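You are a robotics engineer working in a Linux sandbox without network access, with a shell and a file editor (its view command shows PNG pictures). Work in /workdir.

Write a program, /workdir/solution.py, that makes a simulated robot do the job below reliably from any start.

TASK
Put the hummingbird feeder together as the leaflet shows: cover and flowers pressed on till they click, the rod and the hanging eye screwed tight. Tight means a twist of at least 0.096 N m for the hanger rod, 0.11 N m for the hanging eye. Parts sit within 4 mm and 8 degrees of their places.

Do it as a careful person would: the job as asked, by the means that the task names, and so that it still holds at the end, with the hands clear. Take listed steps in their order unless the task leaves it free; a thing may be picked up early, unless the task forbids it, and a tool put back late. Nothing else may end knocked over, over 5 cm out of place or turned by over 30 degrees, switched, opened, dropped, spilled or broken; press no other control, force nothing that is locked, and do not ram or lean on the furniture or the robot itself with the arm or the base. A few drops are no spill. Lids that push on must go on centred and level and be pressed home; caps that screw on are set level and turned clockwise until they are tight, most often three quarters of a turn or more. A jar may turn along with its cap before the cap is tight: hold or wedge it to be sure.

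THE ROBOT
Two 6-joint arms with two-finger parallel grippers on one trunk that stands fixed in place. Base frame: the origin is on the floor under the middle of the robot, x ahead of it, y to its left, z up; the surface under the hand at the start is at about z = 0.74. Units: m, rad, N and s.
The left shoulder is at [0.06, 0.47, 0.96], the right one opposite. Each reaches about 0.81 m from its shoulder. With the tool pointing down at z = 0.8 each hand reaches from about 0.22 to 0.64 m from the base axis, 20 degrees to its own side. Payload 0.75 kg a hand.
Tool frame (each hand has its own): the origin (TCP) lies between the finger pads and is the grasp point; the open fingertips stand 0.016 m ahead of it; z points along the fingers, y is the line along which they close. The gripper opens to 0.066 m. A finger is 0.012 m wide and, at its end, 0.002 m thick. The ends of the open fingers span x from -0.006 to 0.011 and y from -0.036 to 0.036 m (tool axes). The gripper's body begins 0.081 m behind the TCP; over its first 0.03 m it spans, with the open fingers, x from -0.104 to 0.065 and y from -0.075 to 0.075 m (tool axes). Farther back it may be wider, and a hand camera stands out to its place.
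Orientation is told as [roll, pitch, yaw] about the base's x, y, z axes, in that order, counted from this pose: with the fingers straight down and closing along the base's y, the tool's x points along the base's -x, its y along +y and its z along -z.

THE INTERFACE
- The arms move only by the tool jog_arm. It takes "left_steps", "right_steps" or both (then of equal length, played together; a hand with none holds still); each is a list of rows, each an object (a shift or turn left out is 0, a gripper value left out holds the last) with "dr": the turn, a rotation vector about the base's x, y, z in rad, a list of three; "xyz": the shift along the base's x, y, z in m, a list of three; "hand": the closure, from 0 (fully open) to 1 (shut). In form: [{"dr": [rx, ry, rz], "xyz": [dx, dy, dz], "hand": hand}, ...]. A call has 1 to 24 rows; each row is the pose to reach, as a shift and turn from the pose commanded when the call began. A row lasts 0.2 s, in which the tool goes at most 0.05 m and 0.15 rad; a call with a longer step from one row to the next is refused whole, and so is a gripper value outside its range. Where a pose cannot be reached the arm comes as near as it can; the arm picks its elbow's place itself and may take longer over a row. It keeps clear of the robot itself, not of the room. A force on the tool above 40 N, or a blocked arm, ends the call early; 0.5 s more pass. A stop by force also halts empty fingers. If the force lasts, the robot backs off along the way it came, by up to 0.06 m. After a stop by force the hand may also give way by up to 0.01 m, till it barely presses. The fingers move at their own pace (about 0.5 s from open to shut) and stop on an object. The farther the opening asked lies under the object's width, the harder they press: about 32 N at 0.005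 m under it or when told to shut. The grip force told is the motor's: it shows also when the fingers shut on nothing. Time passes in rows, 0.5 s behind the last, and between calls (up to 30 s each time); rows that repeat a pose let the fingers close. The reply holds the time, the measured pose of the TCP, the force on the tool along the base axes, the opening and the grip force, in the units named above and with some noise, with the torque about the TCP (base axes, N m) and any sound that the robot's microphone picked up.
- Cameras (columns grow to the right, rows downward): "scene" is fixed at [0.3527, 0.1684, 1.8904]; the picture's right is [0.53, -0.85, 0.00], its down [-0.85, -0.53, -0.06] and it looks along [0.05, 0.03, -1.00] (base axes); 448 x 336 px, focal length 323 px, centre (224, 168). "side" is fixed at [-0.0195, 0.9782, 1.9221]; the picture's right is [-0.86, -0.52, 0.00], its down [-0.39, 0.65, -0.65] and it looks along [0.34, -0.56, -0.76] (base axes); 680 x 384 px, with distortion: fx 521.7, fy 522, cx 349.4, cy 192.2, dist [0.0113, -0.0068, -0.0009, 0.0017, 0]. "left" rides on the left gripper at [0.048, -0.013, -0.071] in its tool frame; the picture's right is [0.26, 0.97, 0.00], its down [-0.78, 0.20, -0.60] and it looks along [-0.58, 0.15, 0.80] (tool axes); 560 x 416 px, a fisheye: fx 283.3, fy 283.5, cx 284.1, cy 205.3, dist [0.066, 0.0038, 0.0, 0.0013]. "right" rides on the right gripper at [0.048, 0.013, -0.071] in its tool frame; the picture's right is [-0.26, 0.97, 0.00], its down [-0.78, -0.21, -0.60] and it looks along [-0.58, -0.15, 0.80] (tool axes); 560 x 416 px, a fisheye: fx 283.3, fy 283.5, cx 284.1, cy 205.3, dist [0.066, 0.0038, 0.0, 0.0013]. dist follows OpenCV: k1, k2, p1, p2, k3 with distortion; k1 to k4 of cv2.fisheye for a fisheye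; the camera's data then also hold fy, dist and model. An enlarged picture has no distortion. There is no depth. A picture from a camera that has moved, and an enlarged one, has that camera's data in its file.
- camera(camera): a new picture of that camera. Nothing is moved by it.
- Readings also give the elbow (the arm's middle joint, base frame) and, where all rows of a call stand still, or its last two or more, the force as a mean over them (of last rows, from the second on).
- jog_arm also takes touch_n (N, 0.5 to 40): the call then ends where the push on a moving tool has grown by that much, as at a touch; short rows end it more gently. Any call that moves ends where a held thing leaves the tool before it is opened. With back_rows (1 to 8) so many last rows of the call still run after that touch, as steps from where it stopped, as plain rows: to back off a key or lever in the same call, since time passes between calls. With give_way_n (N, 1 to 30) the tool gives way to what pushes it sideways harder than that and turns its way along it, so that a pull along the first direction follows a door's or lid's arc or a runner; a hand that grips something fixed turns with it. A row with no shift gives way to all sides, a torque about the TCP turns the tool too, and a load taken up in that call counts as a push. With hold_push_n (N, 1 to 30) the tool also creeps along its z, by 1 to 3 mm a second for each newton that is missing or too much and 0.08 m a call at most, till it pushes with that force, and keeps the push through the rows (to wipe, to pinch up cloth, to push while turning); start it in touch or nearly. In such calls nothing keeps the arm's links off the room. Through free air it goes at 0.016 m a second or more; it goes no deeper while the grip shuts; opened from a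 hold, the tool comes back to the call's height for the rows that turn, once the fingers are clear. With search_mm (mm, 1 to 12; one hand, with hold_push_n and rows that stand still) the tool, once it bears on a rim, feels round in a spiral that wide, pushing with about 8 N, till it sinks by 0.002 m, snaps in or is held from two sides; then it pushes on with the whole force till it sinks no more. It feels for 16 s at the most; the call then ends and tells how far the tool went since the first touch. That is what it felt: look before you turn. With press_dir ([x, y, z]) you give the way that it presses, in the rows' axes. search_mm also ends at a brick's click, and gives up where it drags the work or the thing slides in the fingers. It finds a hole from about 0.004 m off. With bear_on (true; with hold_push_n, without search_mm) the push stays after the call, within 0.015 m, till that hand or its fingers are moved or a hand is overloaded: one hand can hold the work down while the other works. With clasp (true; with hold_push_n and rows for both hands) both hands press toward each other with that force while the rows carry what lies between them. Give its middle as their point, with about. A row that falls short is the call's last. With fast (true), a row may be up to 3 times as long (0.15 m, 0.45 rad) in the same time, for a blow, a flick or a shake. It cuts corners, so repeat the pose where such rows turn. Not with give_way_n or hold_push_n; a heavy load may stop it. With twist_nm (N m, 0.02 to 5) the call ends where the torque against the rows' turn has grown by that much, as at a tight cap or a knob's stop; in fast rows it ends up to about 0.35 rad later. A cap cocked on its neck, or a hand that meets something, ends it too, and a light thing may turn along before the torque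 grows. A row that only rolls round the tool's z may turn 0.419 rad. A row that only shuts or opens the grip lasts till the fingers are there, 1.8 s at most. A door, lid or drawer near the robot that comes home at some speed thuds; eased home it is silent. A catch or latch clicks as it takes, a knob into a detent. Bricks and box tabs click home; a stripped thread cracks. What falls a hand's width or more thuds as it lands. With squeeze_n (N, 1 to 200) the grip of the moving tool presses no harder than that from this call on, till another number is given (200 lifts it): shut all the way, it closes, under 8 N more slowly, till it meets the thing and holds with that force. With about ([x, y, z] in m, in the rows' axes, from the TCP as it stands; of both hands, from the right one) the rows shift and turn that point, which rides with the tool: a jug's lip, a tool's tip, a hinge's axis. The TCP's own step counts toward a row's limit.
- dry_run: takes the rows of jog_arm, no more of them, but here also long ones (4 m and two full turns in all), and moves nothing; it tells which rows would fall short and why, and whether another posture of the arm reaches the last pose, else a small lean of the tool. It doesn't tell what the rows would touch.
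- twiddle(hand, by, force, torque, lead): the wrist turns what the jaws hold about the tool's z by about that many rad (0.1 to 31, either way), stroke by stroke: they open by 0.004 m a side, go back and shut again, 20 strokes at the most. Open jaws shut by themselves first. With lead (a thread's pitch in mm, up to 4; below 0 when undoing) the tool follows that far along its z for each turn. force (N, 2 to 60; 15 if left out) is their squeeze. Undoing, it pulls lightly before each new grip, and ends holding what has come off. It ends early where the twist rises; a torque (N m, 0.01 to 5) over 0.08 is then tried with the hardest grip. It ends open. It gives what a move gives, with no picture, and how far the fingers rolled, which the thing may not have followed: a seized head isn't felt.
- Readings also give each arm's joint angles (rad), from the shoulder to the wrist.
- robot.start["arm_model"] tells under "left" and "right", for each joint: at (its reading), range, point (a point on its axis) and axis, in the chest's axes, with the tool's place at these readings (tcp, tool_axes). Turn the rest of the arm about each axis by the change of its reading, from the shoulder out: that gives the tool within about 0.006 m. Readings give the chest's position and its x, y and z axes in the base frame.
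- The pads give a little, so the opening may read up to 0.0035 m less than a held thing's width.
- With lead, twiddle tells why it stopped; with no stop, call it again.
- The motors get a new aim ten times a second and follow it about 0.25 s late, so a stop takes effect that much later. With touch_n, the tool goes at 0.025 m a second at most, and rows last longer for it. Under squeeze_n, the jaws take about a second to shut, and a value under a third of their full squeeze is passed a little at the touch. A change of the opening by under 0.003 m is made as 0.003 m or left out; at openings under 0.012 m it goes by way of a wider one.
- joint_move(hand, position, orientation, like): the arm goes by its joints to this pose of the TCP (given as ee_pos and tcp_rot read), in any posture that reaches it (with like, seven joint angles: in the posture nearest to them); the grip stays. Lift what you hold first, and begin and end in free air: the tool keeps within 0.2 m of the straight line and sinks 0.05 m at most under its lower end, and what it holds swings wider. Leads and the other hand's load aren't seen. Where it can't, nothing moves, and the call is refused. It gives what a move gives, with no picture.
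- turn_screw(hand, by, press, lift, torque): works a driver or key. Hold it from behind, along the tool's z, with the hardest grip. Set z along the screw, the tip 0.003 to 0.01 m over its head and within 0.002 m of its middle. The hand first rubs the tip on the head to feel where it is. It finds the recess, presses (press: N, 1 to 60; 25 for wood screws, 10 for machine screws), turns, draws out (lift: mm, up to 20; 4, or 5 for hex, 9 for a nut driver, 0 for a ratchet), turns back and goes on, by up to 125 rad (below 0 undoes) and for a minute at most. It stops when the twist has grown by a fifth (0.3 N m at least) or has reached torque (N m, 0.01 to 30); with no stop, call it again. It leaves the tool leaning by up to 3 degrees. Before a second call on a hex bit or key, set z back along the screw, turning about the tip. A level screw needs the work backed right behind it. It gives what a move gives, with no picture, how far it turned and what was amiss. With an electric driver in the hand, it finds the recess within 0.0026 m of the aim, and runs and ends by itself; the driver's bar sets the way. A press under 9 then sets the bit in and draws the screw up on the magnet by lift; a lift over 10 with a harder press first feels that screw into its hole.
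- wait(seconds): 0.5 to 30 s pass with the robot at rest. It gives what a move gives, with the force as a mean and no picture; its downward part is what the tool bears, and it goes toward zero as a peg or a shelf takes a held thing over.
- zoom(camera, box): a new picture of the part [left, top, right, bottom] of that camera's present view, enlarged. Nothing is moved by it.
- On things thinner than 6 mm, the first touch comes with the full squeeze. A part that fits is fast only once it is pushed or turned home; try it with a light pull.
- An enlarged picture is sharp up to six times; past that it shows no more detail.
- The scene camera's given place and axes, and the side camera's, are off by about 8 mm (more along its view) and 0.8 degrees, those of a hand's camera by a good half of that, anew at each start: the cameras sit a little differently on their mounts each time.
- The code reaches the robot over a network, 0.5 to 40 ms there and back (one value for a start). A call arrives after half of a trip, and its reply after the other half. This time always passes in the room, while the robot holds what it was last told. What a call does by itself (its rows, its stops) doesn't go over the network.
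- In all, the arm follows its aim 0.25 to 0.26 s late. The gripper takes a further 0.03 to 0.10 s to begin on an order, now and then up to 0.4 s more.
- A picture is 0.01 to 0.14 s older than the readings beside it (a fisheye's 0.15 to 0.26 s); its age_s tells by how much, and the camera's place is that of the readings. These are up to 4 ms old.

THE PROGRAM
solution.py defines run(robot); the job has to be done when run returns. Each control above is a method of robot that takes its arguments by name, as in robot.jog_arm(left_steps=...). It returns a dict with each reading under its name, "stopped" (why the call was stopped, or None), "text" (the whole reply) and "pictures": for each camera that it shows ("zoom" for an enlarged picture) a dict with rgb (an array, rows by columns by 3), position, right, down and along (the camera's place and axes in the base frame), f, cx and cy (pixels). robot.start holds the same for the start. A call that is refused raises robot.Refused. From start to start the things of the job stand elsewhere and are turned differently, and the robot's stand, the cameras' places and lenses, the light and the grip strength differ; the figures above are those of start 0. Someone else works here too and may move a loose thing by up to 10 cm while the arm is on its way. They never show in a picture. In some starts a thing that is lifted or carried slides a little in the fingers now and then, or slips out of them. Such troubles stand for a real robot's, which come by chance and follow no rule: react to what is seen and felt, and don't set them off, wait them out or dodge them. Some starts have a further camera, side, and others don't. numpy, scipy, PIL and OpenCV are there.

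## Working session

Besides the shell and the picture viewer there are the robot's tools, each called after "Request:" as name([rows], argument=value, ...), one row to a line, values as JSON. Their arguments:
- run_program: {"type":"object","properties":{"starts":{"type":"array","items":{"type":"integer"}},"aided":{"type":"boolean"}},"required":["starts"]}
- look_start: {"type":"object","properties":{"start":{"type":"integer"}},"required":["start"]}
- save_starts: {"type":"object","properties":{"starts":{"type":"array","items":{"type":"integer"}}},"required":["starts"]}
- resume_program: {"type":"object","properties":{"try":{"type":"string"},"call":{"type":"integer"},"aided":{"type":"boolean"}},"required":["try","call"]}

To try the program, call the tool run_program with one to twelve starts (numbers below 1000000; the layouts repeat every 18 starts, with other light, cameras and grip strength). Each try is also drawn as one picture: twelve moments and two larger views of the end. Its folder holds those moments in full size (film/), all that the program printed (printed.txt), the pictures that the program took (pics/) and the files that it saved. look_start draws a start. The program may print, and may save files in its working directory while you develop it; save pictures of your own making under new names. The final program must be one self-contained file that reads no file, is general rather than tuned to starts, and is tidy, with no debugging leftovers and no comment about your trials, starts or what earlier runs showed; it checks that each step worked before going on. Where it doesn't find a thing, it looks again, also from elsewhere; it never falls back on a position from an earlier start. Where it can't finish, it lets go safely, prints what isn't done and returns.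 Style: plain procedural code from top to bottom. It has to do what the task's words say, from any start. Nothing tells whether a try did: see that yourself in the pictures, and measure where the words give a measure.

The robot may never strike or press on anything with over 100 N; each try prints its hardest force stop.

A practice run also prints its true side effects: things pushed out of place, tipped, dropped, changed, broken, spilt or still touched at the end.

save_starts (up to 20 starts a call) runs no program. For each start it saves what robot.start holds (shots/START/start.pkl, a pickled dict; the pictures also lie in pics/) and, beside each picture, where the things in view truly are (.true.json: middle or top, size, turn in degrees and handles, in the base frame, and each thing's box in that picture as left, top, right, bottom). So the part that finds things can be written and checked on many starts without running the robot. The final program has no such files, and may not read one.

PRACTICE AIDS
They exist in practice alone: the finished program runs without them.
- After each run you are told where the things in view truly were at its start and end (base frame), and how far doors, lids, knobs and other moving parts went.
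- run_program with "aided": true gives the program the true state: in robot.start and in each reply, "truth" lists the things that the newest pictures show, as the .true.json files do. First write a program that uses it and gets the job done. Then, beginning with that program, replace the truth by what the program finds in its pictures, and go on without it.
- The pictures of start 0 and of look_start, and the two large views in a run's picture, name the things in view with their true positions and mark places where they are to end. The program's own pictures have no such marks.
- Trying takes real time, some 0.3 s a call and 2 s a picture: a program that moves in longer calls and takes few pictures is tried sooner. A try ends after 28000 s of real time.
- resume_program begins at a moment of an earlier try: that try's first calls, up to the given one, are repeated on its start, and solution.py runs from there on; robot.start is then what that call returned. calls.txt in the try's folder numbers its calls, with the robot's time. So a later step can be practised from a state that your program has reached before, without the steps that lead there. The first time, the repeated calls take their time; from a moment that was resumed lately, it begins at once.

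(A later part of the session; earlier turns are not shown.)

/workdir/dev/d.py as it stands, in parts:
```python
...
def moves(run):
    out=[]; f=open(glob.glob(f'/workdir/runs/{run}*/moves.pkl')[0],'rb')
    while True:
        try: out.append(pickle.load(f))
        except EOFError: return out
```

```bash
cd /workdir && sed -n 1,40p runs/036_start0/trace.txt | cut -c1-150; cd dev; cat > t8.py <<'EOF'
from d import *
for m in moves('036'):
    if m['side']=='left': print(m['n'],'miss mrad',1000*(m['q1']-m['goal']),'aim-q',1000*(m['aim']-m['q1']),'lead',1000*m['lead'], m['q1'])
EOF
python3 t8.py | sed 's/  */ /g' | cut -c1-220
```

```text
[505] jog_arm r n=8 want [  0.56   1.35 114.87] got [  4.1   6.7 117. ] F [-3.8, -5.5, -3.9] M [0.19, -0.09, -0.02] gap 0.0659 {}  []
[506] jog_arm r n=24 want [  24.68 -621.81  115.53] got [  31.1 -619.   130.9] F [9.2, -3.8, 3.1] M [0.09, 0.05, 0.01] gap 0.0659 {}  []
[507] jog_arm r n=10 want [-173.12  -74.04   -1.56] got [-175.9  -76.4    5.5] F [4.6, -5.6, 3.9] M [0.06, 0.15, 0.01] gap 0.0659 {}  []
[508] jog_arm l n=1 want [0 0 0] got [-0.2  0.2  0. ] F [-0.5, -0.8, -0.6] M [0.07, -0.17, -0.05] gap 0.0659 {'squeeze_n': 200}  []
[509] jog_arm l n=24 want [ 283.31 -453.92 -152.4 ] got [ 280.6 -450.  -156.4] F [-8.7, 4.7, -0.7] M [0.15, 0.17, 0.06] gap 0.0659 {}  []
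[510] jog_arm l n=10 want [-147.57 -236.02  -99.58] got [-146.  -236.6 -100.6] F [-8.2, 13.4, 1.1] M [-0.13, -0.04, 0.02] gap 0.0659 {}  []
[511] jog_arm l n=3 want [  1.18  -3.93 -10.68] got [ 1.6 -5.2 -8.8] F [2.1, -3.1, 2.0] M [0.15, 0.14, 0.04] gap 0.0659 {}  []
[513] jog_arm l n=1 want [0 0 0] got [-0.4  0.1 -1.6] F [2.3, -3.6, 1.7] M [0.16, 0.13, 0.02] gap 0.0338 {'squeeze_n': 200}  []
[514] jog_arm l n=10 want [  1.06   1.79 -28.34] got [  3.4   2.9 -24.8] F [1.9, -3.5, 3.3] M [0.25, 0.08, -0.02] gap 0.0338 {}  []
[515] jog_arm l n=10 want [-2.05 -1.54 -3.57] got [-1.3 -2.5 -3. ] F [1.6, -0.4, 2.4] M [0.16, 0.07, -0.02] gap 0.0338 {}  []
[516] jog_arm l n=10 want [-0.36  0.45 -0.27] got [-2.9 -0.5  0.3] F [2.0, -2.9, 3.4] M [0.27, 0.07, -0.02] gap 0.0338 {}  []
[517] jog_arm l n=7 want [ -0.27   0.33 -15.85] got [ -0.5   0.8 -17.3] F [1.7, -3.8, 2.2] M [0.21, 0.08, -0.03] gap 0.0338 {'touch_n': 8}  []
[518] jog_arm l n=1 want [0 0 0] got [-0.3  0.1 -0.6] F [-4.1, 8.7, 3.6] M [-0.12, -0.15, -0.01] gap 0.017 {'squeeze_n': 200}  []
[520] jog_arm l n=5 want [ 4.69 -7.35 43.38] got [-0.4  0.4 14.9] F [-0.3, -0.5, -5.0] M [-0.21, -0.15, -0.01] gap 0.017 {}  []
[521] jog_arm l n=8 want [ -0.85   1.81 120.  ] got [  2.6  -3.4 119.3] F [0.2, 0.9, -4.6] M [-0.16, -0.13, 0.0] gap 0.017 {}  []
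[522] jog_arm l n=17 want [ 73.96 233.41  36.04] got [ 76.6 227.2  51.6] F [9.7, -6.3, 1.1] M [0.13, 0.15, 0.0] gap 0.017 {}  []
[523] jog_arm l n=23 want [ 0. -0.  0.] got [-1.1  2.  12. ] F [-4.7, 2.7, -1.5] M [0.04, -0.01, -0.01] gap 0.017 {}  []
[525] jog_arm l n=9 want [ -6.74   0.96 -55.52] got [ -1.4   4.1 -41.4] F [4.8, -1.4, 18.4] M [0.17, 0.27, 0.01] gap 0.017 {}  []
[526] jog_arm l n=10 want [-3.14 -1.77  4.75] got [-5. -2.  0.] F [0.0, 0.8, 9.4] M [0.05, -0.1, -0.02] gap 0.0167 {}  []
[527] jog_arm l n=10 want [0.94 0.1  2.34] got [-0.4 -1.5  0.1] F [2.3, -1.5, 7.7] M [0.1, 0.17, 0.03] gap 0.0167 {}  []
[528] jog_arm l n=10 want [1.14 0.85 2.3 ] got [ 0.4  0.7 -0.1] F [0.1, -0.3, 2.0] M [0.05, 0.11, 0.0] gap 0.0167 {}  []
[529] jog_arm l n=10 want [0.94 0.5  2.34] got [ 2.  -0.5  3.1] F [1.2, -0.3, 2.9] M [0.1, 0.03, -0.02] gap 0.0167 {}  []
[531] jog_arm l n=10 want [-0.32  1.31  1.59] got [-0.3  2.3  1.1] F [1.3, 0.2, 3.0] M [0.18, 0.14, -0.01] gap 0.0167 {}  []
[532] jog_arm l n=10 want [-0.04 -0.98  0.46] got [-1.  -0.4  1.6] F [2.4, -0.5, 2.4] M [0.21, 0.13, 0.01] gap 0.0167 {}  []
[533] jog_arm l n=10 want [ 0.47 -0.28 -0.57] got [ 0.8 -1.1 -2. ] F [0.6, -0.3, 2.8] M [0.08, 0.04, -0.02] gap 0.0167 {}  []
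[534] jog_arm l n=10 want [0.08 0.26 0.44] got [-0.4  0.5  1.6] F [1.4, -0.4, 3.2] M [0.15, 0.15, -0.04] gap 0.0167 {}  []
[535] jog_arm l n=10 want [ 0.27  0.02 -0.37] got [0.8 0.  0. ] F [0.7, -1.1, 3.8] M [0.21, 0.14, -0.01] gap 0.0167 {}  []
[536] jog_arm l n=7 want [ -0.38   0.18 -15.98] got [-0.3  0.1 -8.7] F [-0.7, 0.8, 3.3] M [-0.2, -0.28, -0.01] gap 0.0167 {'touch_n': 4} stopped in ro
[539] jog_arm l n=10 want [0 0 0] got [ 0.4 -1.  -0.9] F [-6.2, 5.0, 5.9] M [-0.21, -0.26, 0.02] gap 0.017 {'hold_push_n': 5, 'twist_nm': 0.1}  []
[541] jog_arm l n=10 want [0 0 0] got [-0.1 -1.1 -0.7] F [-1.6, -1.0, 8.9] M [0.21, -0.2, 0.02] gap 0.017 {'hold_push_n': 5, 'twist_nm': 0.1}  []
[543] jog_arm l n=10 want [0 0 0] got [ 0.3 -0.6 -0.4] F [2.8, -2.3, 8.4] M [-0.19, -0.06, 0.04] gap 0.0173 {'hold_push_n': 5, 'twist_nm': 0.1}  []
510 miss mrad [-0.0253 32.4146 10.4505 5.2579 -4.8889 -6.7544] aim-q [ -1.7584 -13.2139 -13.6505 -7.2057 3.2889 9.1007] lead [-1.7837 19.2007 -3.2 -1.9478 -1.6 2.3463] [-1.0102 0.9344 0.888 0.0513 1.3611 1.2274]
511 miss mrad [-0.2058 -4.0523 7.9419 -1.0033 -4.7188 3.3327] aim-q [-1.5779 23.253 -4.7419 -0.9446 3.1188 -0.9864] lead [-1.7837 19.2007 3.2 -1.9478 -1.6 2.3463] [-1.0103 0.9337 0.919 0.0451 1.292 1.2375]
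514 miss mrad [ 2.2411 -10.8154 9.1551 6.9631 -2.5837 -5.7708] aim-q [-4.0247 30.0161 -5.9551 -8.911 0.9837 3.4245] lead [-1.7837 19.2007 3.2 -1.9478 -1.6 -2.3463] [-1.0053 0.9662 0.9475 0.0531 1.2279 1.2143]
515 miss mrad [ 0.5145 5.3338 -12.7012 -0.9917 8.4847 6.3248] aim-q [ -2.2982 13.8669 15.9012 -0.9562 -10.0847 -4.7248] lead [-1.7837 19.2007 3.2 -1.9478 -1.6 1.6 ] [-1.007 0.9823 0.9257 0.0451 1.239 1.2264]
516 miss mrad [-4.901 -5.3433 8.6138 0.6558 -5.0857 -7.6663] aim-q [ 3.1173 24.544 -5.4138 -2.6036 3.4857 6.0663] lead [-1.7837 19.2007 3.2 -1.9478 -1.6 -1.6 ] [-1.0122 0.9743 0.9406 0.0463 1.2297 1.2155]
517 miss mrad [ 0.7278 -1.0496 7.1986 -1.7678 -5.9447 0.8278] aim-q [-2.5114 20.2503 -3.9986 -0.18 4.3447 -2.4278] lead [-1.7837 19.2007 3.2 -1.9478 -1.6 -1.6 ] [-1.0114 0.9997 0.9513 0.0445 1.1939 1.2164]
520 miss mrad [-0.8995 10.7739 -3.4031 1.6197 -1.2488 -1.099 ] aim-q [ -0.8842 -29.9746 0.2031 -3.5675 2.8488 -0.501 ] lead [ -1.7837 -19.2007 -3.2 -1.9478 1.6 -1.6 ] [-1.0108 0.9772 0.9453 0.0405 1.2285 1.2185]
521 miss mrad [ 0.6523 27.7854 -50.3265 -1.2127 27.4252 5.5026] aim-q [ -2.436 -48.6022 47.1265 -0.7351 -25.6379 -7.1026] lead [ -1.7837 -20.8168 -3.2 -1.9478 1.7873 -1.6 ] [-1.0106 0.8796 0.7278 0.0395 1.5484 1.2222]
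522 miss mrad [-19.1677 17.5495 -64.7563 41.1652 66.3196 -27.525 ] aim-q [ 20.9514 -38.3662 67.9563 -39.2174 -68.107 25.925 ] lead [ 1.7837 -20.8168 3.2 1.9478 -1.7873 -1.6 ] [-0.6111 0.3859 1.421 0.0878 1.3497 -0.0455]
523 miss mrad [ -7.4316 -4.1384 -32.7285 21.4312 54.7997 -4.3775] aim-q [ 9.2152 -16.6784 35.9285 -19.4833 -56.587 2.7775] lead [ 1.7837 -20.8168 3.2 1.9478 -1.7873 -1.6 ] [-0.6185 0.3818 1.3883 0.1092 1.4045 -2.5044]
525 miss mrad [ 5.8496 18.1405 -12.1344 3.0566 5.4286 -2.2999] aim-q [-7.6332 2.6763 15.3344 -5.0045 -7.2159 3.8999] lead [-1.7837 20.8168 3.2 -1.9478 -1.7873 1.6 ] [-0.5976 0.4099 1.4844 0.0761 1.2832 -2.4882]
526 miss mrad [-1.032 7.4751 4.6583 -4.011 -1.8093 2.2504] aim-q [-1.5516 10.6206 -1.4583 1.6047 0.022 -0.3054] lead [-2.5837 18.0957 3.2 -2.4063 -1.7873 1.945 ] [-0.6045 0.3993 1.5012 0.069 1.276 -2.4836]
527 miss mrad [-4.763 7.5058 -3.8769 0.2012 5.1805 -6.452 ] aim-q [ 2.1794 10.5899 7.0769 -2.6076 -6.9678 8.397 ] lead [-2.5837 18.0957 3.2 -2.4063 -1.7873 1.945 ] [-0.6087 0.403 1.495 0.0712 1.2821 -2.4912]
528 miss mrad [ 0.7257 2.3287 4.5754 -4.4616 -5.0277 3.3958] aim-q [-3.3093 15.767 -1.3754 2.0553 3.2404 -1.4508] lead [-2.5837 18.0957 3.2 -2.4063 -1.7873 1.945 ] [-0.6053 0.3997 1.5003 0.0676 1.2749 -2.4852]
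529 miss mrad [-0.7944 4.3403 -9.5155 0.5929 5.726 0.2846] aim-q [-1.7892 13.7554 12.7155 -2.9992 -7.5133 1.6604] lead [-2.5837 18.0957 3.2 -2.4063 -1.7873 1.945 ] [-0.6052 0.4001 1.4889 0.0709 1.2821 -2.4852]
531 miss mrad [ 1.1397 -1.1697 3.6021 1.6978 -2.5208 -2.8772] aim-q [-3.7234 19.2654 -0.4021 -4.1042 0.7335 0.9322] lead [-2.5837 18.0957 3.2 -2.4063 -1.7873 -1.945 ] [-0.6045 0.4022 1.4824 0.0779 1.299 -2.4897]
532 miss mrad [-0.0278 -5.652 5.0444 -0.2855 -0.7477 1.6323] aim-q [-2.5558 23.7477 -1.8444 -2.1209 -1.0396 -0.0323] lead [-2.5837 18.0957 3.2 -2.4063 -1.7873 1.6 ] [-0.6057 0.3977 1.4839 0.0759 1.3008 -2.4852]
533 miss mrad [-2.332 6.0821 -4.4781 2.903 1.9335 -3.281 ] aim-q [-0.2516 12.0136 7.6781 -5.3093 -3.7208 4.881 ] lead [-2.5837 18.0957 3.2 -2.4063 -1.7873 1.6 ] [-0.608 0.4066 1.4769 0.079 1.3031 -2.4893]
534 miss mrad [-0.9997 -4.8473 3.7089 1.9768 -1.7298 -0.1861] aim-q [-1.584 22.943 -0.5089 -4.3831 -0.0576 1.7861] lead [-2.5837 18.0957 3.2 -2.4063 -1.7873 1.6 ] [-0.6078 0.4001 1.4815 0.0796 1.3006 -2.4882]
535 miss mrad [ 3.3912 1.2978 -3.662 -6.4974 2.4925 4.9549] aim-q [-5.9748 16.7979 6.862 4.0911 -4.2798 -3.3549] lead [-2.5837 18.0957 3.2 -2.4063 -1.7873 1.6 ] [-0.6033 0.403 1.4765 0.0714 1.3036 -2.4826]
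536 miss mrad [ -0.2932 -8.9941 -11.2098 0.1577 20.2687 -0.9253] aim-q [ -2.2904 27.0898 14.4098 -2.564 -22.056 2.5253] lead [-2.5837 18.0957 3.2 -2.4063 -1.7873 1.6 ] [-0.6035 0.4114 1.4936 0.0719 1.2782 -2.4846]
```

View /workdir/pics/m.png

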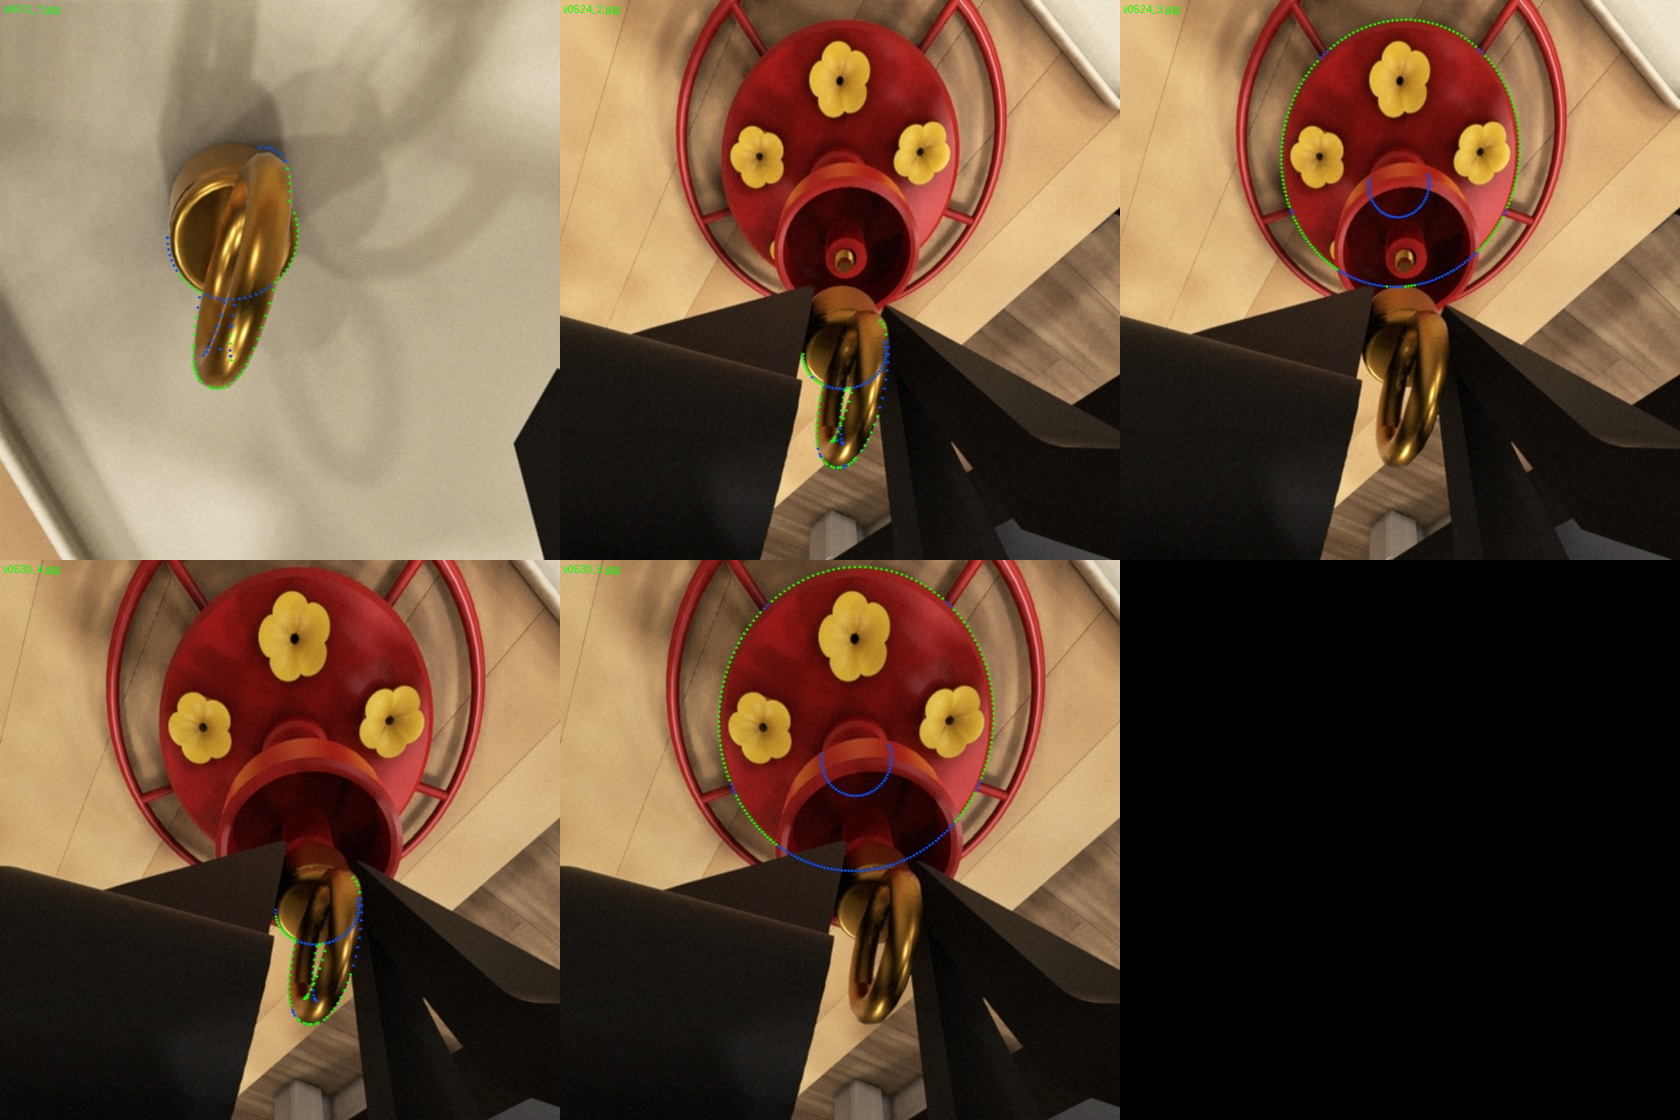

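```bash
cd /workdir; ls src dev runs | head -100; wc -l src/*.py; cat build.sh last.sh; cat src/10_base.py src/20_arm.py
```

```text
dev:
ana0.py
ana1.py
ana10.py
ana11.py
ana12.py
ana2.py
ana3.py
ana4.py
ana5.py
ana6.py
ana7.py
ana8.py
ana9.py
cal0.pkl
cal12.pkl
cal13.pkl
cal14.pkl
cal15.pkl
cal17.pkl
cal5.pkl
cal6.pkl
calib_off.py
d.py
e1.py
e2.py
e3.py
e4.py
e5.py
e6.py
e7.py
e8.py
geo.json
kin.py
lay.py
lib0.py
libk.py
plot.py
poses0.pkl
poses18.pkl
poses3.pkl
q.py
r1.py
r10.py
r11.py
r12.py
r13.py
r2.py
r3.py
r4.py
r5.py
r6.py
r7.py
r8.py
r9.py
shape.json
shapefit.py
sub.py
t1.py
t2.py
t3.py
t4.py
t5.py
t6.py
t7.py
t8.py
t9.py
tail.py
truecal.pkl
vis0.py
x1.py

runs:
002_start0
003_start0
004_start0
005_start0
005_start18
005_start3
006_start0
007_start0
008_start0
009_start0
010_start0
011_start0
012_start0
013_start0
013_start12
013_start13
013_start14
013_start15
013_start17
013_start5
013_start6
014_start0
015_start0
016_start0
017_start0
017_start6
018_start0
   92 src/10_base.py
  187 src/20_arm.py
   95 src/22_paths.py
  111 src/25_shapes.py
  100 src/30_pictures.py
   87 src/35_fit.py
  147 src/40_find.py
  141 src/50_calib.py
  296 src/60_handle.py
  218 src/70_steps.py
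 1474 total
#!/bin/bash
# build.sh [dev files...]  -> solution.py
cd /workdir; cat src/[0-9]*.py > solution.py
for f in "$@"; do cat dev/$f.py >> solution.py; done
python3 -m py_compile solution.py
#!/bin/bash
# last.sh [from-call] [run]: log of the newest run; montage of its last pictures
r=${2:-$(ls runs | sort | tail -1)}; r=$(ls -d runs/$r* | head -1); echo $r
awk -v n=${1:-0} '{k=substr($1,2)+0; if (k>=n || substr($1,1,1)!="[") print}' $r/log.txt | cut -c1-${W:-230}
"""Put the hummingbird feeder together: ring, cover, flowers, rod, moat, hanging eye."""
from types import SimpleNamespace

import cv2
import numpy as np
from numpy.linalg import inv as inverse
from scipy.spatial.transform import Rotation

SIDES = ('left', 'right')
TABLE = 0.74
TRAY = 0.744
UP = np.array([0.0, 0.0, 1.0])
MM = 0.001

world = SimpleNamespace()


class Trouble(Exception):
    """A step did not work; it may be tried again."""


# ---------------------------------------------------------------- geometry

def unit(v):
    return v / np.maximum(np.linalg.norm(v, axis=-1, keepdims=True), 1e-12)


def turn(vector):
    return cv2.Rodrigues(np.array(vector, float))[0]


def turn_vector(R):
    return Rotation.from_matrix(R).as_rotvec()


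def frame(R=None, p=(0, 0, 0)):
    T = np.eye(4)
    T[:3, 3] = p
    if R is not None:
        T[:3, :3] = R
    return T


def apply(T, points):
    return np.asarray(points) @ T[:3, :3].T + T[:3, 3]


def shifted(T, shift):
    return frame(T[:3, :3], T[:3, 3] + shift)


def twist(x):
    """The pose given by a rotation vector and a shift."""
    return frame(turn(x[:3]), x[3:])


def twist_jacobian(pose_of, x):
    """How pose_of(x) turns about the origin and shifts with each element of x."""
    back = inverse(pose_of(x))
    columns = []
    for step in np.eye(len(x)) * 1e-6:
        D = pose_of(x + step) @ back
        columns.append([D[2, 1], D[0, 2], D[1, 0], *D[:3, 3]])
    return np.array(columns).T / 1e-6


def between(A, B, share):
    spin = turn_vector(B[:3, :3] @ A[:3, :3].T)
    return frame(turn(spin * share) @ A[:3, :3], A[:3, 3] + (B[:3, 3] - A[:3, 3]) * share)


def turn_between(A, B):
    return np.linalg.norm(turn_vector(B[:3, :3] @ A[:3, :3].T))


def heading(angle):
    return np.array([np.cos(angle), np.sin(angle), 0.0])


def angle_between(a, b):
    return np.arccos(np.clip(unit(a) @ unit(b), -1, 1))


def gap(a, b):
    """The level distance between two points."""
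    return np.hypot(a[0] - b[0], a[1] - b[1])


def tool_axes(yaw, lean=0.0):
    """Fingers down with the camera behind them as seen along yaw; the tips lean on along yaw."""
    return turn(UP * yaw) @ turn([0, -lean, 0]) @ np.diag([-1.0, 1.0, -1.0])


# ---------------------------------------------------------------- the arms

JOINT_LOW = np.array([-2.9, -1.6, 0.64, -2.4, 0.3, -2.95])
JOINT_HIGH = np.array([2.9, 1.15, 2.9, 2.4, 2.1, 2.95])
FLANGE = np.array([[0.0, 0.0, 1.0], [0.0, 1.0, 0.0], [-1.0, 0.0, 0.0]])
PLAY = np.array([0.004, 0.02, 0.008, 0.004, 0.004, 0.004])
BACK_OFF = np.array([0.012, 0.04, 0.03, 0.02, 0.03, 0.0])
BACK_OFF_SHARES = (0.5, 1.0, 1.0, 0.6, 0.3, 0.15, 0.0, 0.0)
OPEN = 0.066


def call(control, **arguments):
    reply = getattr(world.robot, control)(**arguments)
    if 'left_ee_pos' in reply:
        world.reading = reply
    world.heard += [line for line in reply['text'].splitlines() if line.startswith('heard')]
    return reply


def describe_arm(start, side):
    """Link lengths from the robot's own model; errors holds joint zeros, stand and camera mount."""
    model = start['arm_model'][side]
    shoulder, elbow, wrist = np.array(model['point'])[[1, 3, 5]]
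    upper = elbow - shoulder
    bend = np.arctan2(upper @ np.cross(model['axis'][1], UP), upper[2]) - model['at'][1]
    return SimpleNamespace(
        shoulder=shoulder + start['chest position'], upper=np.linalg.norm(upper), bend=bend,
        fore=np.linalg.norm(wrist - elbow), hand=np.linalg.norm(model['tcp'] - wrist),
        mount=inverse(read_pose(side)) @ told_pose(start['pictures'][side]), errors=np.zeros(18),
        play=PLAY.copy(), lead=np.zeros(6), parked=False, load=None)


def forward(side, q):
    arm = world.arms[side]
    swing = turn(UP * q[0])
    elbow = arm.shoulder + swing @ turn([0, q[1] + arm.bend, 0]) @ UP * arm.upper
    fore = swing @ turn([0, q[1] + q[2] - np.pi / 2, 0])
    R = fore @ turn([q[3], 0, 0]) @ turn([0, q[4], 0]) @ turn([q[5], 0, 0]) @ FLANGE
    return frame(R, elbow + fore[:, 0] * arm.fore + R[:, 2] * arm.hand)


def backward(side, T):
    """The joint angles, elbow up, for a pose of the tool; a pose too far gives the stretched arm."""
    arm = world.arms[side]
    w = T[:3, 3] - T[:3, 2] * arm.hand - arm.shoulder
    out, far = np.hypot(w[0], w[1]), np.linalg.norm(w)
    cosine = (arm.upper ** 2 + far ** 2 - arm.fore ** 2) / (2 * arm.upper * far)
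    upper = np.arctan2(out, w[2]) - np.arccos(np.clip(cosine, -1, 1))
    pitch = np.arctan2(arm.upper * np.cos(upper) - w[2], out - arm.upper * np.sin(upper))
    swing, lift = np.arctan2(w[1], w[0]), upper - arm.bend
    M = (turn(UP * swing) @ turn([0, pitch, 0])).T @ T[:3, :3] @ FLANGE.T
    return np.array([swing, lift, pitch - lift + np.pi / 2, np.arctan2(M[1, 0], -M[2, 0]),
                     np.arccos(np.clip(M[0, 0], -1, 1)), np.arctan2(M[0, 1], M[0, 2])])


def stand(side, errors):
    shoulder = frame(None, world.arms[side].shoulder)
    return shoulder @ twist(errors[6:12]) @ inverse(shoulder)


def true_tool(side, q, errors=None):
    errors = world.arms[side].errors if errors is None else errors
    return stand(side, errors) @ forward(side, q + errors[:6])


def true_camera(side, q, errors=None):
    errors = world.arms[side].errors if errors is None else errors
    return true_tool(side, q, errors) @ world.arms[side].mount @ twist(errors[12:])


def joints_for(side, T):
    """The joint readings at which the tool truly has the pose T."""
    errors = world.arms[side].errors
    return backward(side, inverse(stand(side, errors)) @ T) - errors[:6]


def within_limits(q):
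    return bool(np.all(q > JOINT_LOW) and np.all(q < JOINT_HIGH))


def read_pose(side):
    R = Rotation.from_euler('xyz', world.reading[side + '_tcp_rot']).as_matrix()
    return frame(R @ tool_axes(0.0), world.reading[side + '_ee_pos'])


def joints(side):
    return backward(side, read_pose(side))


def tool(side):
    return true_tool(side, joints(side))


def opening(side):
    return world.reading[side + '_finger_gap']


def rows_between(start, poses):
    return [dict(xyz=(T[:3, 3] - start[:3, 3]).tolist(), dr=turn_vector(T[:3, :3] @ start[:3, :3].T).tolist())
            for T in poses]


def aims_along(side, path):
    """What to tell the joints so that they run along path: each has to be led by its play."""
    arm = world.arms[side]
    here = anchor = joints(side)
    lead, aims = arm.lead, []
    for q in path:
        moved = np.abs(q - anchor) > 0.0015
        new = np.where(moved, np.sign(q - anchor) * arm.play, lead)
        if np.abs(new - lead).max() > 0.012:
            aims.append(here + new)
        aims.append(q + new)
        here, lead, anchor = q, new, np.where(moved, q, anchor)
    return aims, lead


def follow(side, path, **options):
    """Run through a list of joint readings; gives the reason if the robot stopped early."""
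    arm = world.arms[side]
    aims, lead = aims_along(side, path)
    poses = [forward(side, joints(side) + arm.lead)]
    for q in aims:
        start, end = poses[-1], forward(side, q)
        count = int(max(np.linalg.norm(end[:3, 3] - start[:3, 3]) / 0.048, turn_between(start, end) / 0.145)) + 1
        poses += [between(start, end, (k + 1) / count) for k in range(count)]
    turned_back = (arm.lead * lead < 0) & (np.abs(path[-1] - joints(side)).max() < 0.3)
    arm.parked, arm.lead = False, lead
    for first in range(0, len(poses) - 1, 24):
        rows = rows_between(poses[first], poses[first + 1:first + 25])
        stopped = call('jog_arm', **{side + '_steps': rows}, **options)['stopped']
        if stopped:
            arm.lead = lead * ('as far along' in stopped)
            return stopped
    arm.play += turned_back * np.clip(0.15 * np.sign(lead) * (path[-1] - joints(side)), -0.2 * PLAY, 0.2 * PLAY)
    arm.play = np.clip(arm.play, 0.4 * PLAY, 2 * PLAY)
    arm.lead = np.sign(lead) * arm.play
    return None


def check_free(side, stopped):
    if stopped:
        raise Trouble(f'the {side} arm was stopped: {stopped}')


def eased(side, joints_at, stride):
    """Points of the path joints_at(0..1) that start and end gently and fit into rows."""
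    fine = [forward(side, joints_at(share)) for share in np.linspace(0, 1, 13)]
    need = max(max(np.linalg.norm(b[:3, 3] - a[:3, 3]) / stride, turn_between(a, b) / 0.13)
               for a, b in zip(fine, fine[1:]))
    count = int(need * 12) + 3
    speed = np.minimum(1.0, np.minimum(np.arange(1, count + 1), np.arange(count, 0, -1)) / 3.0)
    speed = np.r_[speed[:1], speed] if count > 4 else speed
    return [joints_at(share) for share in np.cumsum(speed) / speed.sum()]


def swing_to(side, goal, stride=0.04):
    """Go to the joint readings goal, each joint turning evenly."""
    start = joints(side)
    check_free(side, follow(side, eased(side, lambda share: start + share * (goal - start), stride) + [goal]))


def line_to(side, goal, stride=0.02, **options):
    """Go straight to the true pose goal; gives the reason if the robot stopped early."""
    start = tool(side)
    return follow(side, eased(side, lambda share: joints_for(side, between(start, goal, share)), stride), **options)


def settle(side, goal, tolerance, tries=5):
    """Come to rest at goal from above, so that each joint's friction is taken up for going down."""
    q = joints_for(side, goal)
    way = np.sign(joints_for(side, shifted(goal, -0.01 * UP)) - q)
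    way[[0, 1, 3]] = -1, 1, way[3] if abs(q[3]) > 0.15 else -1
    for count in range(tries):
        aim = q + (joints(side) - q) * (0.5 if count > 1 else 0.0)
        check_free(side, follow(side, [aim - way * BACK_OFF * share for share in BACK_OFF_SHARES]))
        miss = tool(side)[:3, 3] - goal[:3, 3]
        if np.linalg.norm(miss * (1, 1, 0.3)) < tolerance:
            return


def set_opening(side, width, squeeze=200):
    closure = float(np.clip(1 - width / OPEN, 0, 1))
    call('jog_arm', **{side + '_steps': [dict(hand=closure)]}, squeeze_n=squeeze)
```

```bash
cd /workdir; cat src/22_paths.py src/25_shapes.py src/30_pictures.py
```

```text
# ---------------------------------------------------------------- keeping clear of things

TIP, TIP_HALF = np.array([0.002, 0.0, 0.0155]), 0.0075
BLOCKS = np.array([[[-0.030, -0.077, -0.115], [0.030, 0.077, -0.072]],
                   [[0.030, -0.028, -0.105], [0.070, 0.028, -0.062]],
                   [[-0.108, -0.030, -0.140], [-0.030, 0.030, -0.085]],
                   [[-0.050, -0.050, -0.240], [0.050, 0.050, -0.115]]])


def corners(low, high):
    return np.array([[x, y, z] for x in (low[0], high[0]) for y in (low[1], high[1]) for z in (low[2], high[2])])


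def hand_corners(width):
    """Corners of the hand in the tool's axes; the first eight are the fingertips."""
    half = width / 2
    return np.vstack([corners(TIP - (TIP_HALF, half + 0.003, 0), TIP + (TIP_HALF, half + 0.003, 0)),
                      corners((-0.030, -half - 0.028, -0.050), (0.030, half + 0.028, -0.050)),
                      *[corners(*block) for block in BLOCKS]])


def hand_distance(points, width):
    """About how far the nearest of the points, in the tool's axes, is from the hand."""
    x, y, z = np.abs(points[:, 0] - TIP[0]), np.abs(points[:, 1]) - width / 2, points[:, 2]
    back = np.clip(TIP[2] - z, 0, 0.066)
    fingers = np.max([z - TIP[2], -0.075 - z, x - TIP_HALF - 0.36 * back, -y, y - 0.003 - 0.38 * back], axis=0)
    blocks = np.maximum(BLOCKS[:, None, 0] - points, points - BLOCKS[:, None, 1]).max(axis=2)
    return min(fingers.min(), blocks.min())


def obstacles(*spared):
    """Points on everything that stands on the table, but for the spared parts."""
    clouds = [apply(part.pose, KINDS[part.kind].cloud) for part in world.parts
              if not any(part is other for other in spared)]
    return np.vstack(clouds + [world.fixed])


def clearance(T, width, cloud):
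    """The room that the hand at pose T has from the table and the cloud."""
    near = cloud[np.linalg.norm(cloud - apply(T, (0, 0, -0.06)), axis=1) < 0.2]
    heights = apply(T, hand_corners(width))[:, 2]
    room = min(heights[:8].min() - TABLE, heights[8:].min() - TRAY - 0.004)
    return min(room, hand_distance(apply(inverse(T), near), width)) if len(near) else room


def load_clearance(kind, T, cloud):
    """The room that a carried part at pose T has from the table and the cloud."""
    shape = KINDS[kind]
    points = apply(inverse(T), cloud)
    outside = np.max([np.hypot(points[:, 0], points[:, 1]) - shape.radius, -points[:, 2],
                      points[:, 2] - shape.height], axis=0)
    return min(outside.min(initial=1.0), apply(T, shape.cloud)[:, 2].min() - TRAY)


def raised(side, T, level):
    """T lifted to level, and drawn toward the shoulder where the arm would fall short."""
    arm = world.arms[side]
    T = shifted(T, max(0.0, level - T[2, 3]) * UP)
    wrist = T[:3, 3] - T[:3, 2] * arm.hand - arm.shoulder
    room = np.sqrt((arm.upper + arm.fore - 0.02) ** 2 - wrist[2] ** 2) / np.hypot(wrist[0], wrist[1])
    return shifted(T, wrist * (1, 1, 0) * min(0.0, room - 1))


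def travel(side, goal, load=None, margin=0.016):
    """Go to the true pose goal: up as little as clears everything, across, and down."""
    start, cloud, width = tool(side), obstacles(load), opening(side)

    def room(q):
        T = true_tool(side, q)
        carried = load_clearance(load.kind, T @ load.in_hand, cloud) if load else 1.0
        return min(clearance(T, width, cloud), carried)

    for level in np.arange(min(start[2, 3], goal[2, 3]), 1.12, 0.015):
        high = [raised(side, T, level) for T in (start, goal)]
        first, last = [joints_for(side, T) for T in high]
        if all(room(first + share * (last - first)) > margin for share in np.linspace(0, 1, 17)):
            break
    if high[0][2, 3] > start[2, 3] + 0.004:
        check_free(side, line_to(side, high[0], 0.025))
    swing_to(side, last, 0.025 if load else 0.04)
    if high[1][2, 3] > goal[2, 3] + 0.004:
        check_free(side, line_to(side, goal, 0.025))


def withdraw(side):
    """Take an empty hand up and out of the way of the other arm and of the scene camera."""
    arm = world.arms[side]
    if not arm.parked:
        outward = 0.9 if side == 'left' else -0.9
        if tool(side)[2, 3] < 0.9:
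            line_to(side, raised(side, tool(side), 0.92), 0.03)
        travel(side, frame(tool_axes(outward), arm.shoulder + 0.28 * heading(outward) + 0.1 * UP), margin=0.04)
        arm.parked = True


# ---------------------------------------------------------------- the parts' shapes (mm)

def around(radius, height, angles):
    return np.c_[radius * np.cos(angles), radius * np.sin(angles), np.full(len(angles), height)]


def lathe(profile, pose=None, spacing=1.5):
    """Rows of a point and the normals on its two sides, wherever a turned body can show an outline.

    The profile is a list of (radius, height) with the solid on its left."""
    profile = np.array(profile, float)
    along = np.diff(profile, axis=0)
    normals = unit(np.c_[along[:, 1], -along[:, 0]])
    rows = []
    for k, (radius, height) in enumerate(profile[:-1]):
        count = int(np.clip(2 * np.pi * radius / spacing, 24, 200))
        angles = np.arange(count) * 2 * np.pi / count
        if k and along[k - 1, 0] * along[k, 1] > along[k - 1, 1] * along[k, 0]:
            rows.append(np.c_[around(radius, height, angles), around(*normals[k - 1], angles),
                              around(*normals[k], angles)])
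        steps = int(np.linalg.norm(along[k]) / spacing + 0.5) if normals[k, 0] > 0.01 else 0
        for share in (np.arange(steps) + 0.5) / max(steps, 1):
            rows.append(np.c_[around(*(profile[k] + share * along[k]), angles),
                              around(*normals[k], angles - np.pi / count),
                              around(*normals[k], angles + np.pi / count)])
    rows = np.vstack(rows).reshape(-1, 3, 3)
    if pose is not None:
        rows = rows @ pose[:3, :3].T
        rows[:, 0] += pose[:3, 3]
    rows[:, 0] *= MM
    return rows


def hoop(radius, wire, height=0.0):
    angles = np.arange(18) * np.pi / 8
    return np.c_[radius + wire * np.cos(angles), height + wire * np.sin(angles)]


def disc(radius, low, high):
    return [(0, low), (radius, low), (radius, high), (0, high)]


def fifths(radius):
    return [frame(turn(UP * angle), radius * heading(angle)) for angle in np.arange(5) * 2 * np.pi / 5]


def make_kind(colour, radius, height, pieces, solid=(), sheen=0.0):
    """solid holds the slices that hide outlines; a face seen at a cosine under sheen is too pale to measure."""
    rows = np.vstack(pieces)
    cells = np.unique(np.round(rows[:, 0] / (3 * MM)), axis=0, return_index=True)[1]
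    return SimpleNamespace(colour=colour, radius=radius * MM, height=height * MM, rows=rows, cloud=rows[cells, 0],
                           discs=np.reshape(solid, (-1, 4)) * MM, sheen=sheen)


def slices(profile, middle=(0, 0)):
    """Level discs (x, y, z, radius) through a solid turned body."""
    profile = np.array(profile, float)
    points = np.vstack([np.linspace(a, b, int(abs(b[1] - a[1]) / 1.5) + 2) for a, b in zip(profile, profile[1:])])
    return [(*middle[:2], height, radius) for radius, height in np.unique(points, axis=0)]


def make_cover(holes):
    body = [(63, 0), (65.9, 0), (65.9, 7.7), (62.9, 11), (16, 11), (16, 25.3), (14.5, 26.8), (0, 26.8)]
    hole = [(12, 11), (8.4, 11), (8.4, 9.3), (12, 9.3)]
    return make_kind('red', 66, 27, [lathe(body), *[lathe(hole, fifths(44)[k]) for k in holes]], sheen=0.15)


def make_kinds():
    lying = frame(turn([0, np.pi / 2, 0]))
    bowl = [(61.4, 10.8), (65.9, 10.8), (65.9, 12.6), (61.4, 12.6), (61.4, 34), (0, 34)]
    stem = [(0, 0), (7.3, 0), (8, 0.8), (8, 7.5), (10.75, 7.5), (10.9, 16.5)]
    petal = disc(7.55, 20, 21)
    rod = [(0, 0), (2, 0), (3.8, 4), (3.8, 31), (9, 31), (9, 55), (3.8, 55), (3.8, 97.1), (8.8, 97.1), (8.8, 103.6),
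           (2.75, 103.6), (2.75, 132), (1.7, 135.3), (0, 135.3)]
    moat = [(0, 0), (23.9, 0), (24.8, 0.7), (25, 20.2), (23.9, 20.9), (0, 20.9)]
    return dict(
        bowl=make_kind('clear', 66, 34, [lathe(bowl)], slices(bowl)),
        ring=make_kind('red', 95, 14, [
            lathe([(64, 0.4), (66.4, 0.4), (66.4, 13.3), (62.9, 13.3), (62.9, 0.4), (64, 0.4)]),
            lathe(hoop(92, 2.85, 7.3), None, 3),
            *[lathe([(2.4, 70), (2.4, 86)], shifted(pose @ lying, 7.3 * UP)) for pose in fifths(0)]]),
        cover=make_cover(range(5)),
        flower=make_kind('gold', 14, 21, [lathe(stem, None, 0.8), *[lathe(petal, pose, 0.8) for pose in fifths(6.6)]],
                         sum([slices(petal, pose[:3, 3]) for pose in fifths(6.6)], slices(stem)), 0.3),
        rod=make_kind('gold', 9, 135, [lathe(rod)], slices(rod)),
        moat=make_kind('red', 25, 24, [lathe(moat), lathe(disc(7, 20, 24))], slices(moat), 0.15),
        eye=make_kind('gold', 15, 42, [lathe([(8.8, 15.6), (8.8, 16), (0, 16)], None, 0.8),
                                       lathe(hoop(12.3, 2.5), shifted(lying, 27.3 * UP))], slices(disc(8.8, 0, 16))))


KINDS = make_kinds()


def outline(kind, eye, most):
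    """Points of the outline seen from eye, and their outward normals, in the part's axes."""
    rows, discs = KINDS[kind].rows, KINDS[kind].discs
    facing = np.einsum('nkj,nj->nk', rows[:, 1:], unit(eye - rows[:, 0]))
    found = np.flatnonzero((facing.min(axis=1) < 0) & (facing.max(axis=1) > KINDS[kind].sheen))
    points = rows[found, 0]
    normals = unit(np.einsum('nkj,nk->nj', rows[found, 1:], np.abs(facing[found, ::-1])))
    rays = points + 0.15 * MM * normals - eye
    crossing = eye[:2] + rays[:, None, :2] * ((discs[:, 2] - eye[2]) / rays[:, 2:])[:, :, None]
    free = np.flatnonzero(np.all(np.linalg.norm(crossing - discs[:, :2], axis=2) > discs[:, 3], axis=1))
    free = free[np.linspace(0, len(free) - 1, min(most, len(free))).astype(int)]
    return points[free], normals[free]


def middle(part):
    return apply(part.pose, (0, 0, KINDS[part.kind].height / 2))


# ---------------------------------------------------------------- pictures

def told_pose(picture):
    axes = np.array([picture['right'], picture['down'], picture['along']]).T
    return frame(Rotation.from_matrix(axes).as_matrix(), picture['position'])


def pixels(view, X):
    """Where points given in the camera's axes lie in the picture."""
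    if view.get('model') == 'fisheye':
        off = np.hypot(X[..., 0], X[..., 1])
        angle = np.arctan2(off, X[..., 2])
        scale = angle * np.polyval([*view['dist'][::-1], 1], angle ** 2) / np.maximum(off, 1e-12)
    else:
        scale = 1 / np.maximum(X[..., 2], 1e-6)
    focal = np.array([view['f'], view.get('fy', view['f'])])
    return X[..., :2] * scale[..., None] * focal + (view['cx'] - 0.5, view['cy'] - 0.5)


def project(view, points):
    return pixels(view, apply(inverse(view['pose']), points))


def sample(image, places):
    places = places.astype(np.float32)
    return cv2.remap(image, places[..., 0], places[..., 1], cv2.INTER_LINEAR)


def camera_pose(view, errors=None):
    if view['camera'] == 'scene':
        return told_pose(view) @ twist(world.scene_errors if errors is None else errors)
    return true_camera(view['camera'], view['joints'], errors)


def as_view(camera, picture):
    view = dict(picture, camera=camera)
    if camera in SIDES:
        view['joints'] = backward(camera, told_pose(view) @ inverse(world.arms[camera].mount))
    view['pose'] = camera_pose(view)
    return view


def wide_view(camera):
    return as_view(camera, call('camera', camera=camera)['pictures'][camera])


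def close_view(camera, points):
    """An enlarged picture that holds the given points, as far as the camera sees them."""
    lens = world.lenses[camera]
    pose = camera_pose(dict(lens, camera=camera, joints=joints(camera) if camera in SIDES else None))
    places = project(dict(lens, pose=pose), points)
    size = np.array(lens['rgb'].shape[1::-1])
    low, high = np.clip(places.min(0), 0, size), np.clip(places.max(0), 0, size)
    half = np.clip((high - low).max() / 2, 45, size.min() / 2)
    middle = np.clip((low + high) / 2, half, size - half)
    box = np.r_[middle - half, middle + half].astype(int).tolist()
    return as_view(camera, call('zoom', camera=camera, box=box)['pictures']['zoom'])


def white_of(rgb):
    """The colour that this camera gives to the cream trays."""
    colours = rgb[::3, ::3].reshape(-1, 3).astype(np.float32)
    return np.median(colours[colours[:, 2] >= np.percentile(colours[:, 2], 90)], axis=0)


def ramp(values, zero, one):
    return np.clip((values - zero) / (one - zero), 0, 1)


def colour_share(colours, colour):
    """From 0 to 1: how much white-balanced colours look like the given material."""
    red, green, blue = np.moveaxis(colours + 0.03, -1, 0)
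    if colour == 'red':
        return ramp(green / red, 0.62, 0.46) * ramp(red, 0.14, 0.22) * ramp(blue / green, 0.62, 0.8)
    if colour == 'gold':
        return ramp(blue / green, 0.62, 0.48) * ramp(green / red, 0.45, 0.55) * ramp(red, 0.16, 0.26)
    if colour == 'clear':
        return ramp(blue / red, 0.72, 0.8) * ramp(red, 0.3, 0.4)
    return ramp(blue / red, 0.85, 0.92) * ramp(red, 0.5, 0.6)


def balanced(view):
    if 'balanced' not in view:
        view['balanced'] = cv2.GaussianBlur(view['rgb'] / world.white[view['camera']], (0, 0), 0.6)
    return view['balanced']


def top_view(views, low, high, height):
    """The pictures laid onto a level plane, one pixel to a millimetre; rows run along x."""
    grid = np.stack(np.meshgrid(*[np.arange(low[k], high[k], MM) for k in (0, 1)], [height], indexing='ij'), -1)
    image = np.zeros(grid.shape[:2] + (3,), np.float32)
    best = np.zeros(grid.shape[:2])
    for view in views:
        places = project(view, grid[:, :, 0])
        inside = np.minimum(places, np.array(view['rgb'].shape[1::-1]) - 1 - places).min(axis=2)
        image[inside > best] = sample(balanced(view), places)[inside > best]
        best = np.maximum(best, inside)
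    return image
```

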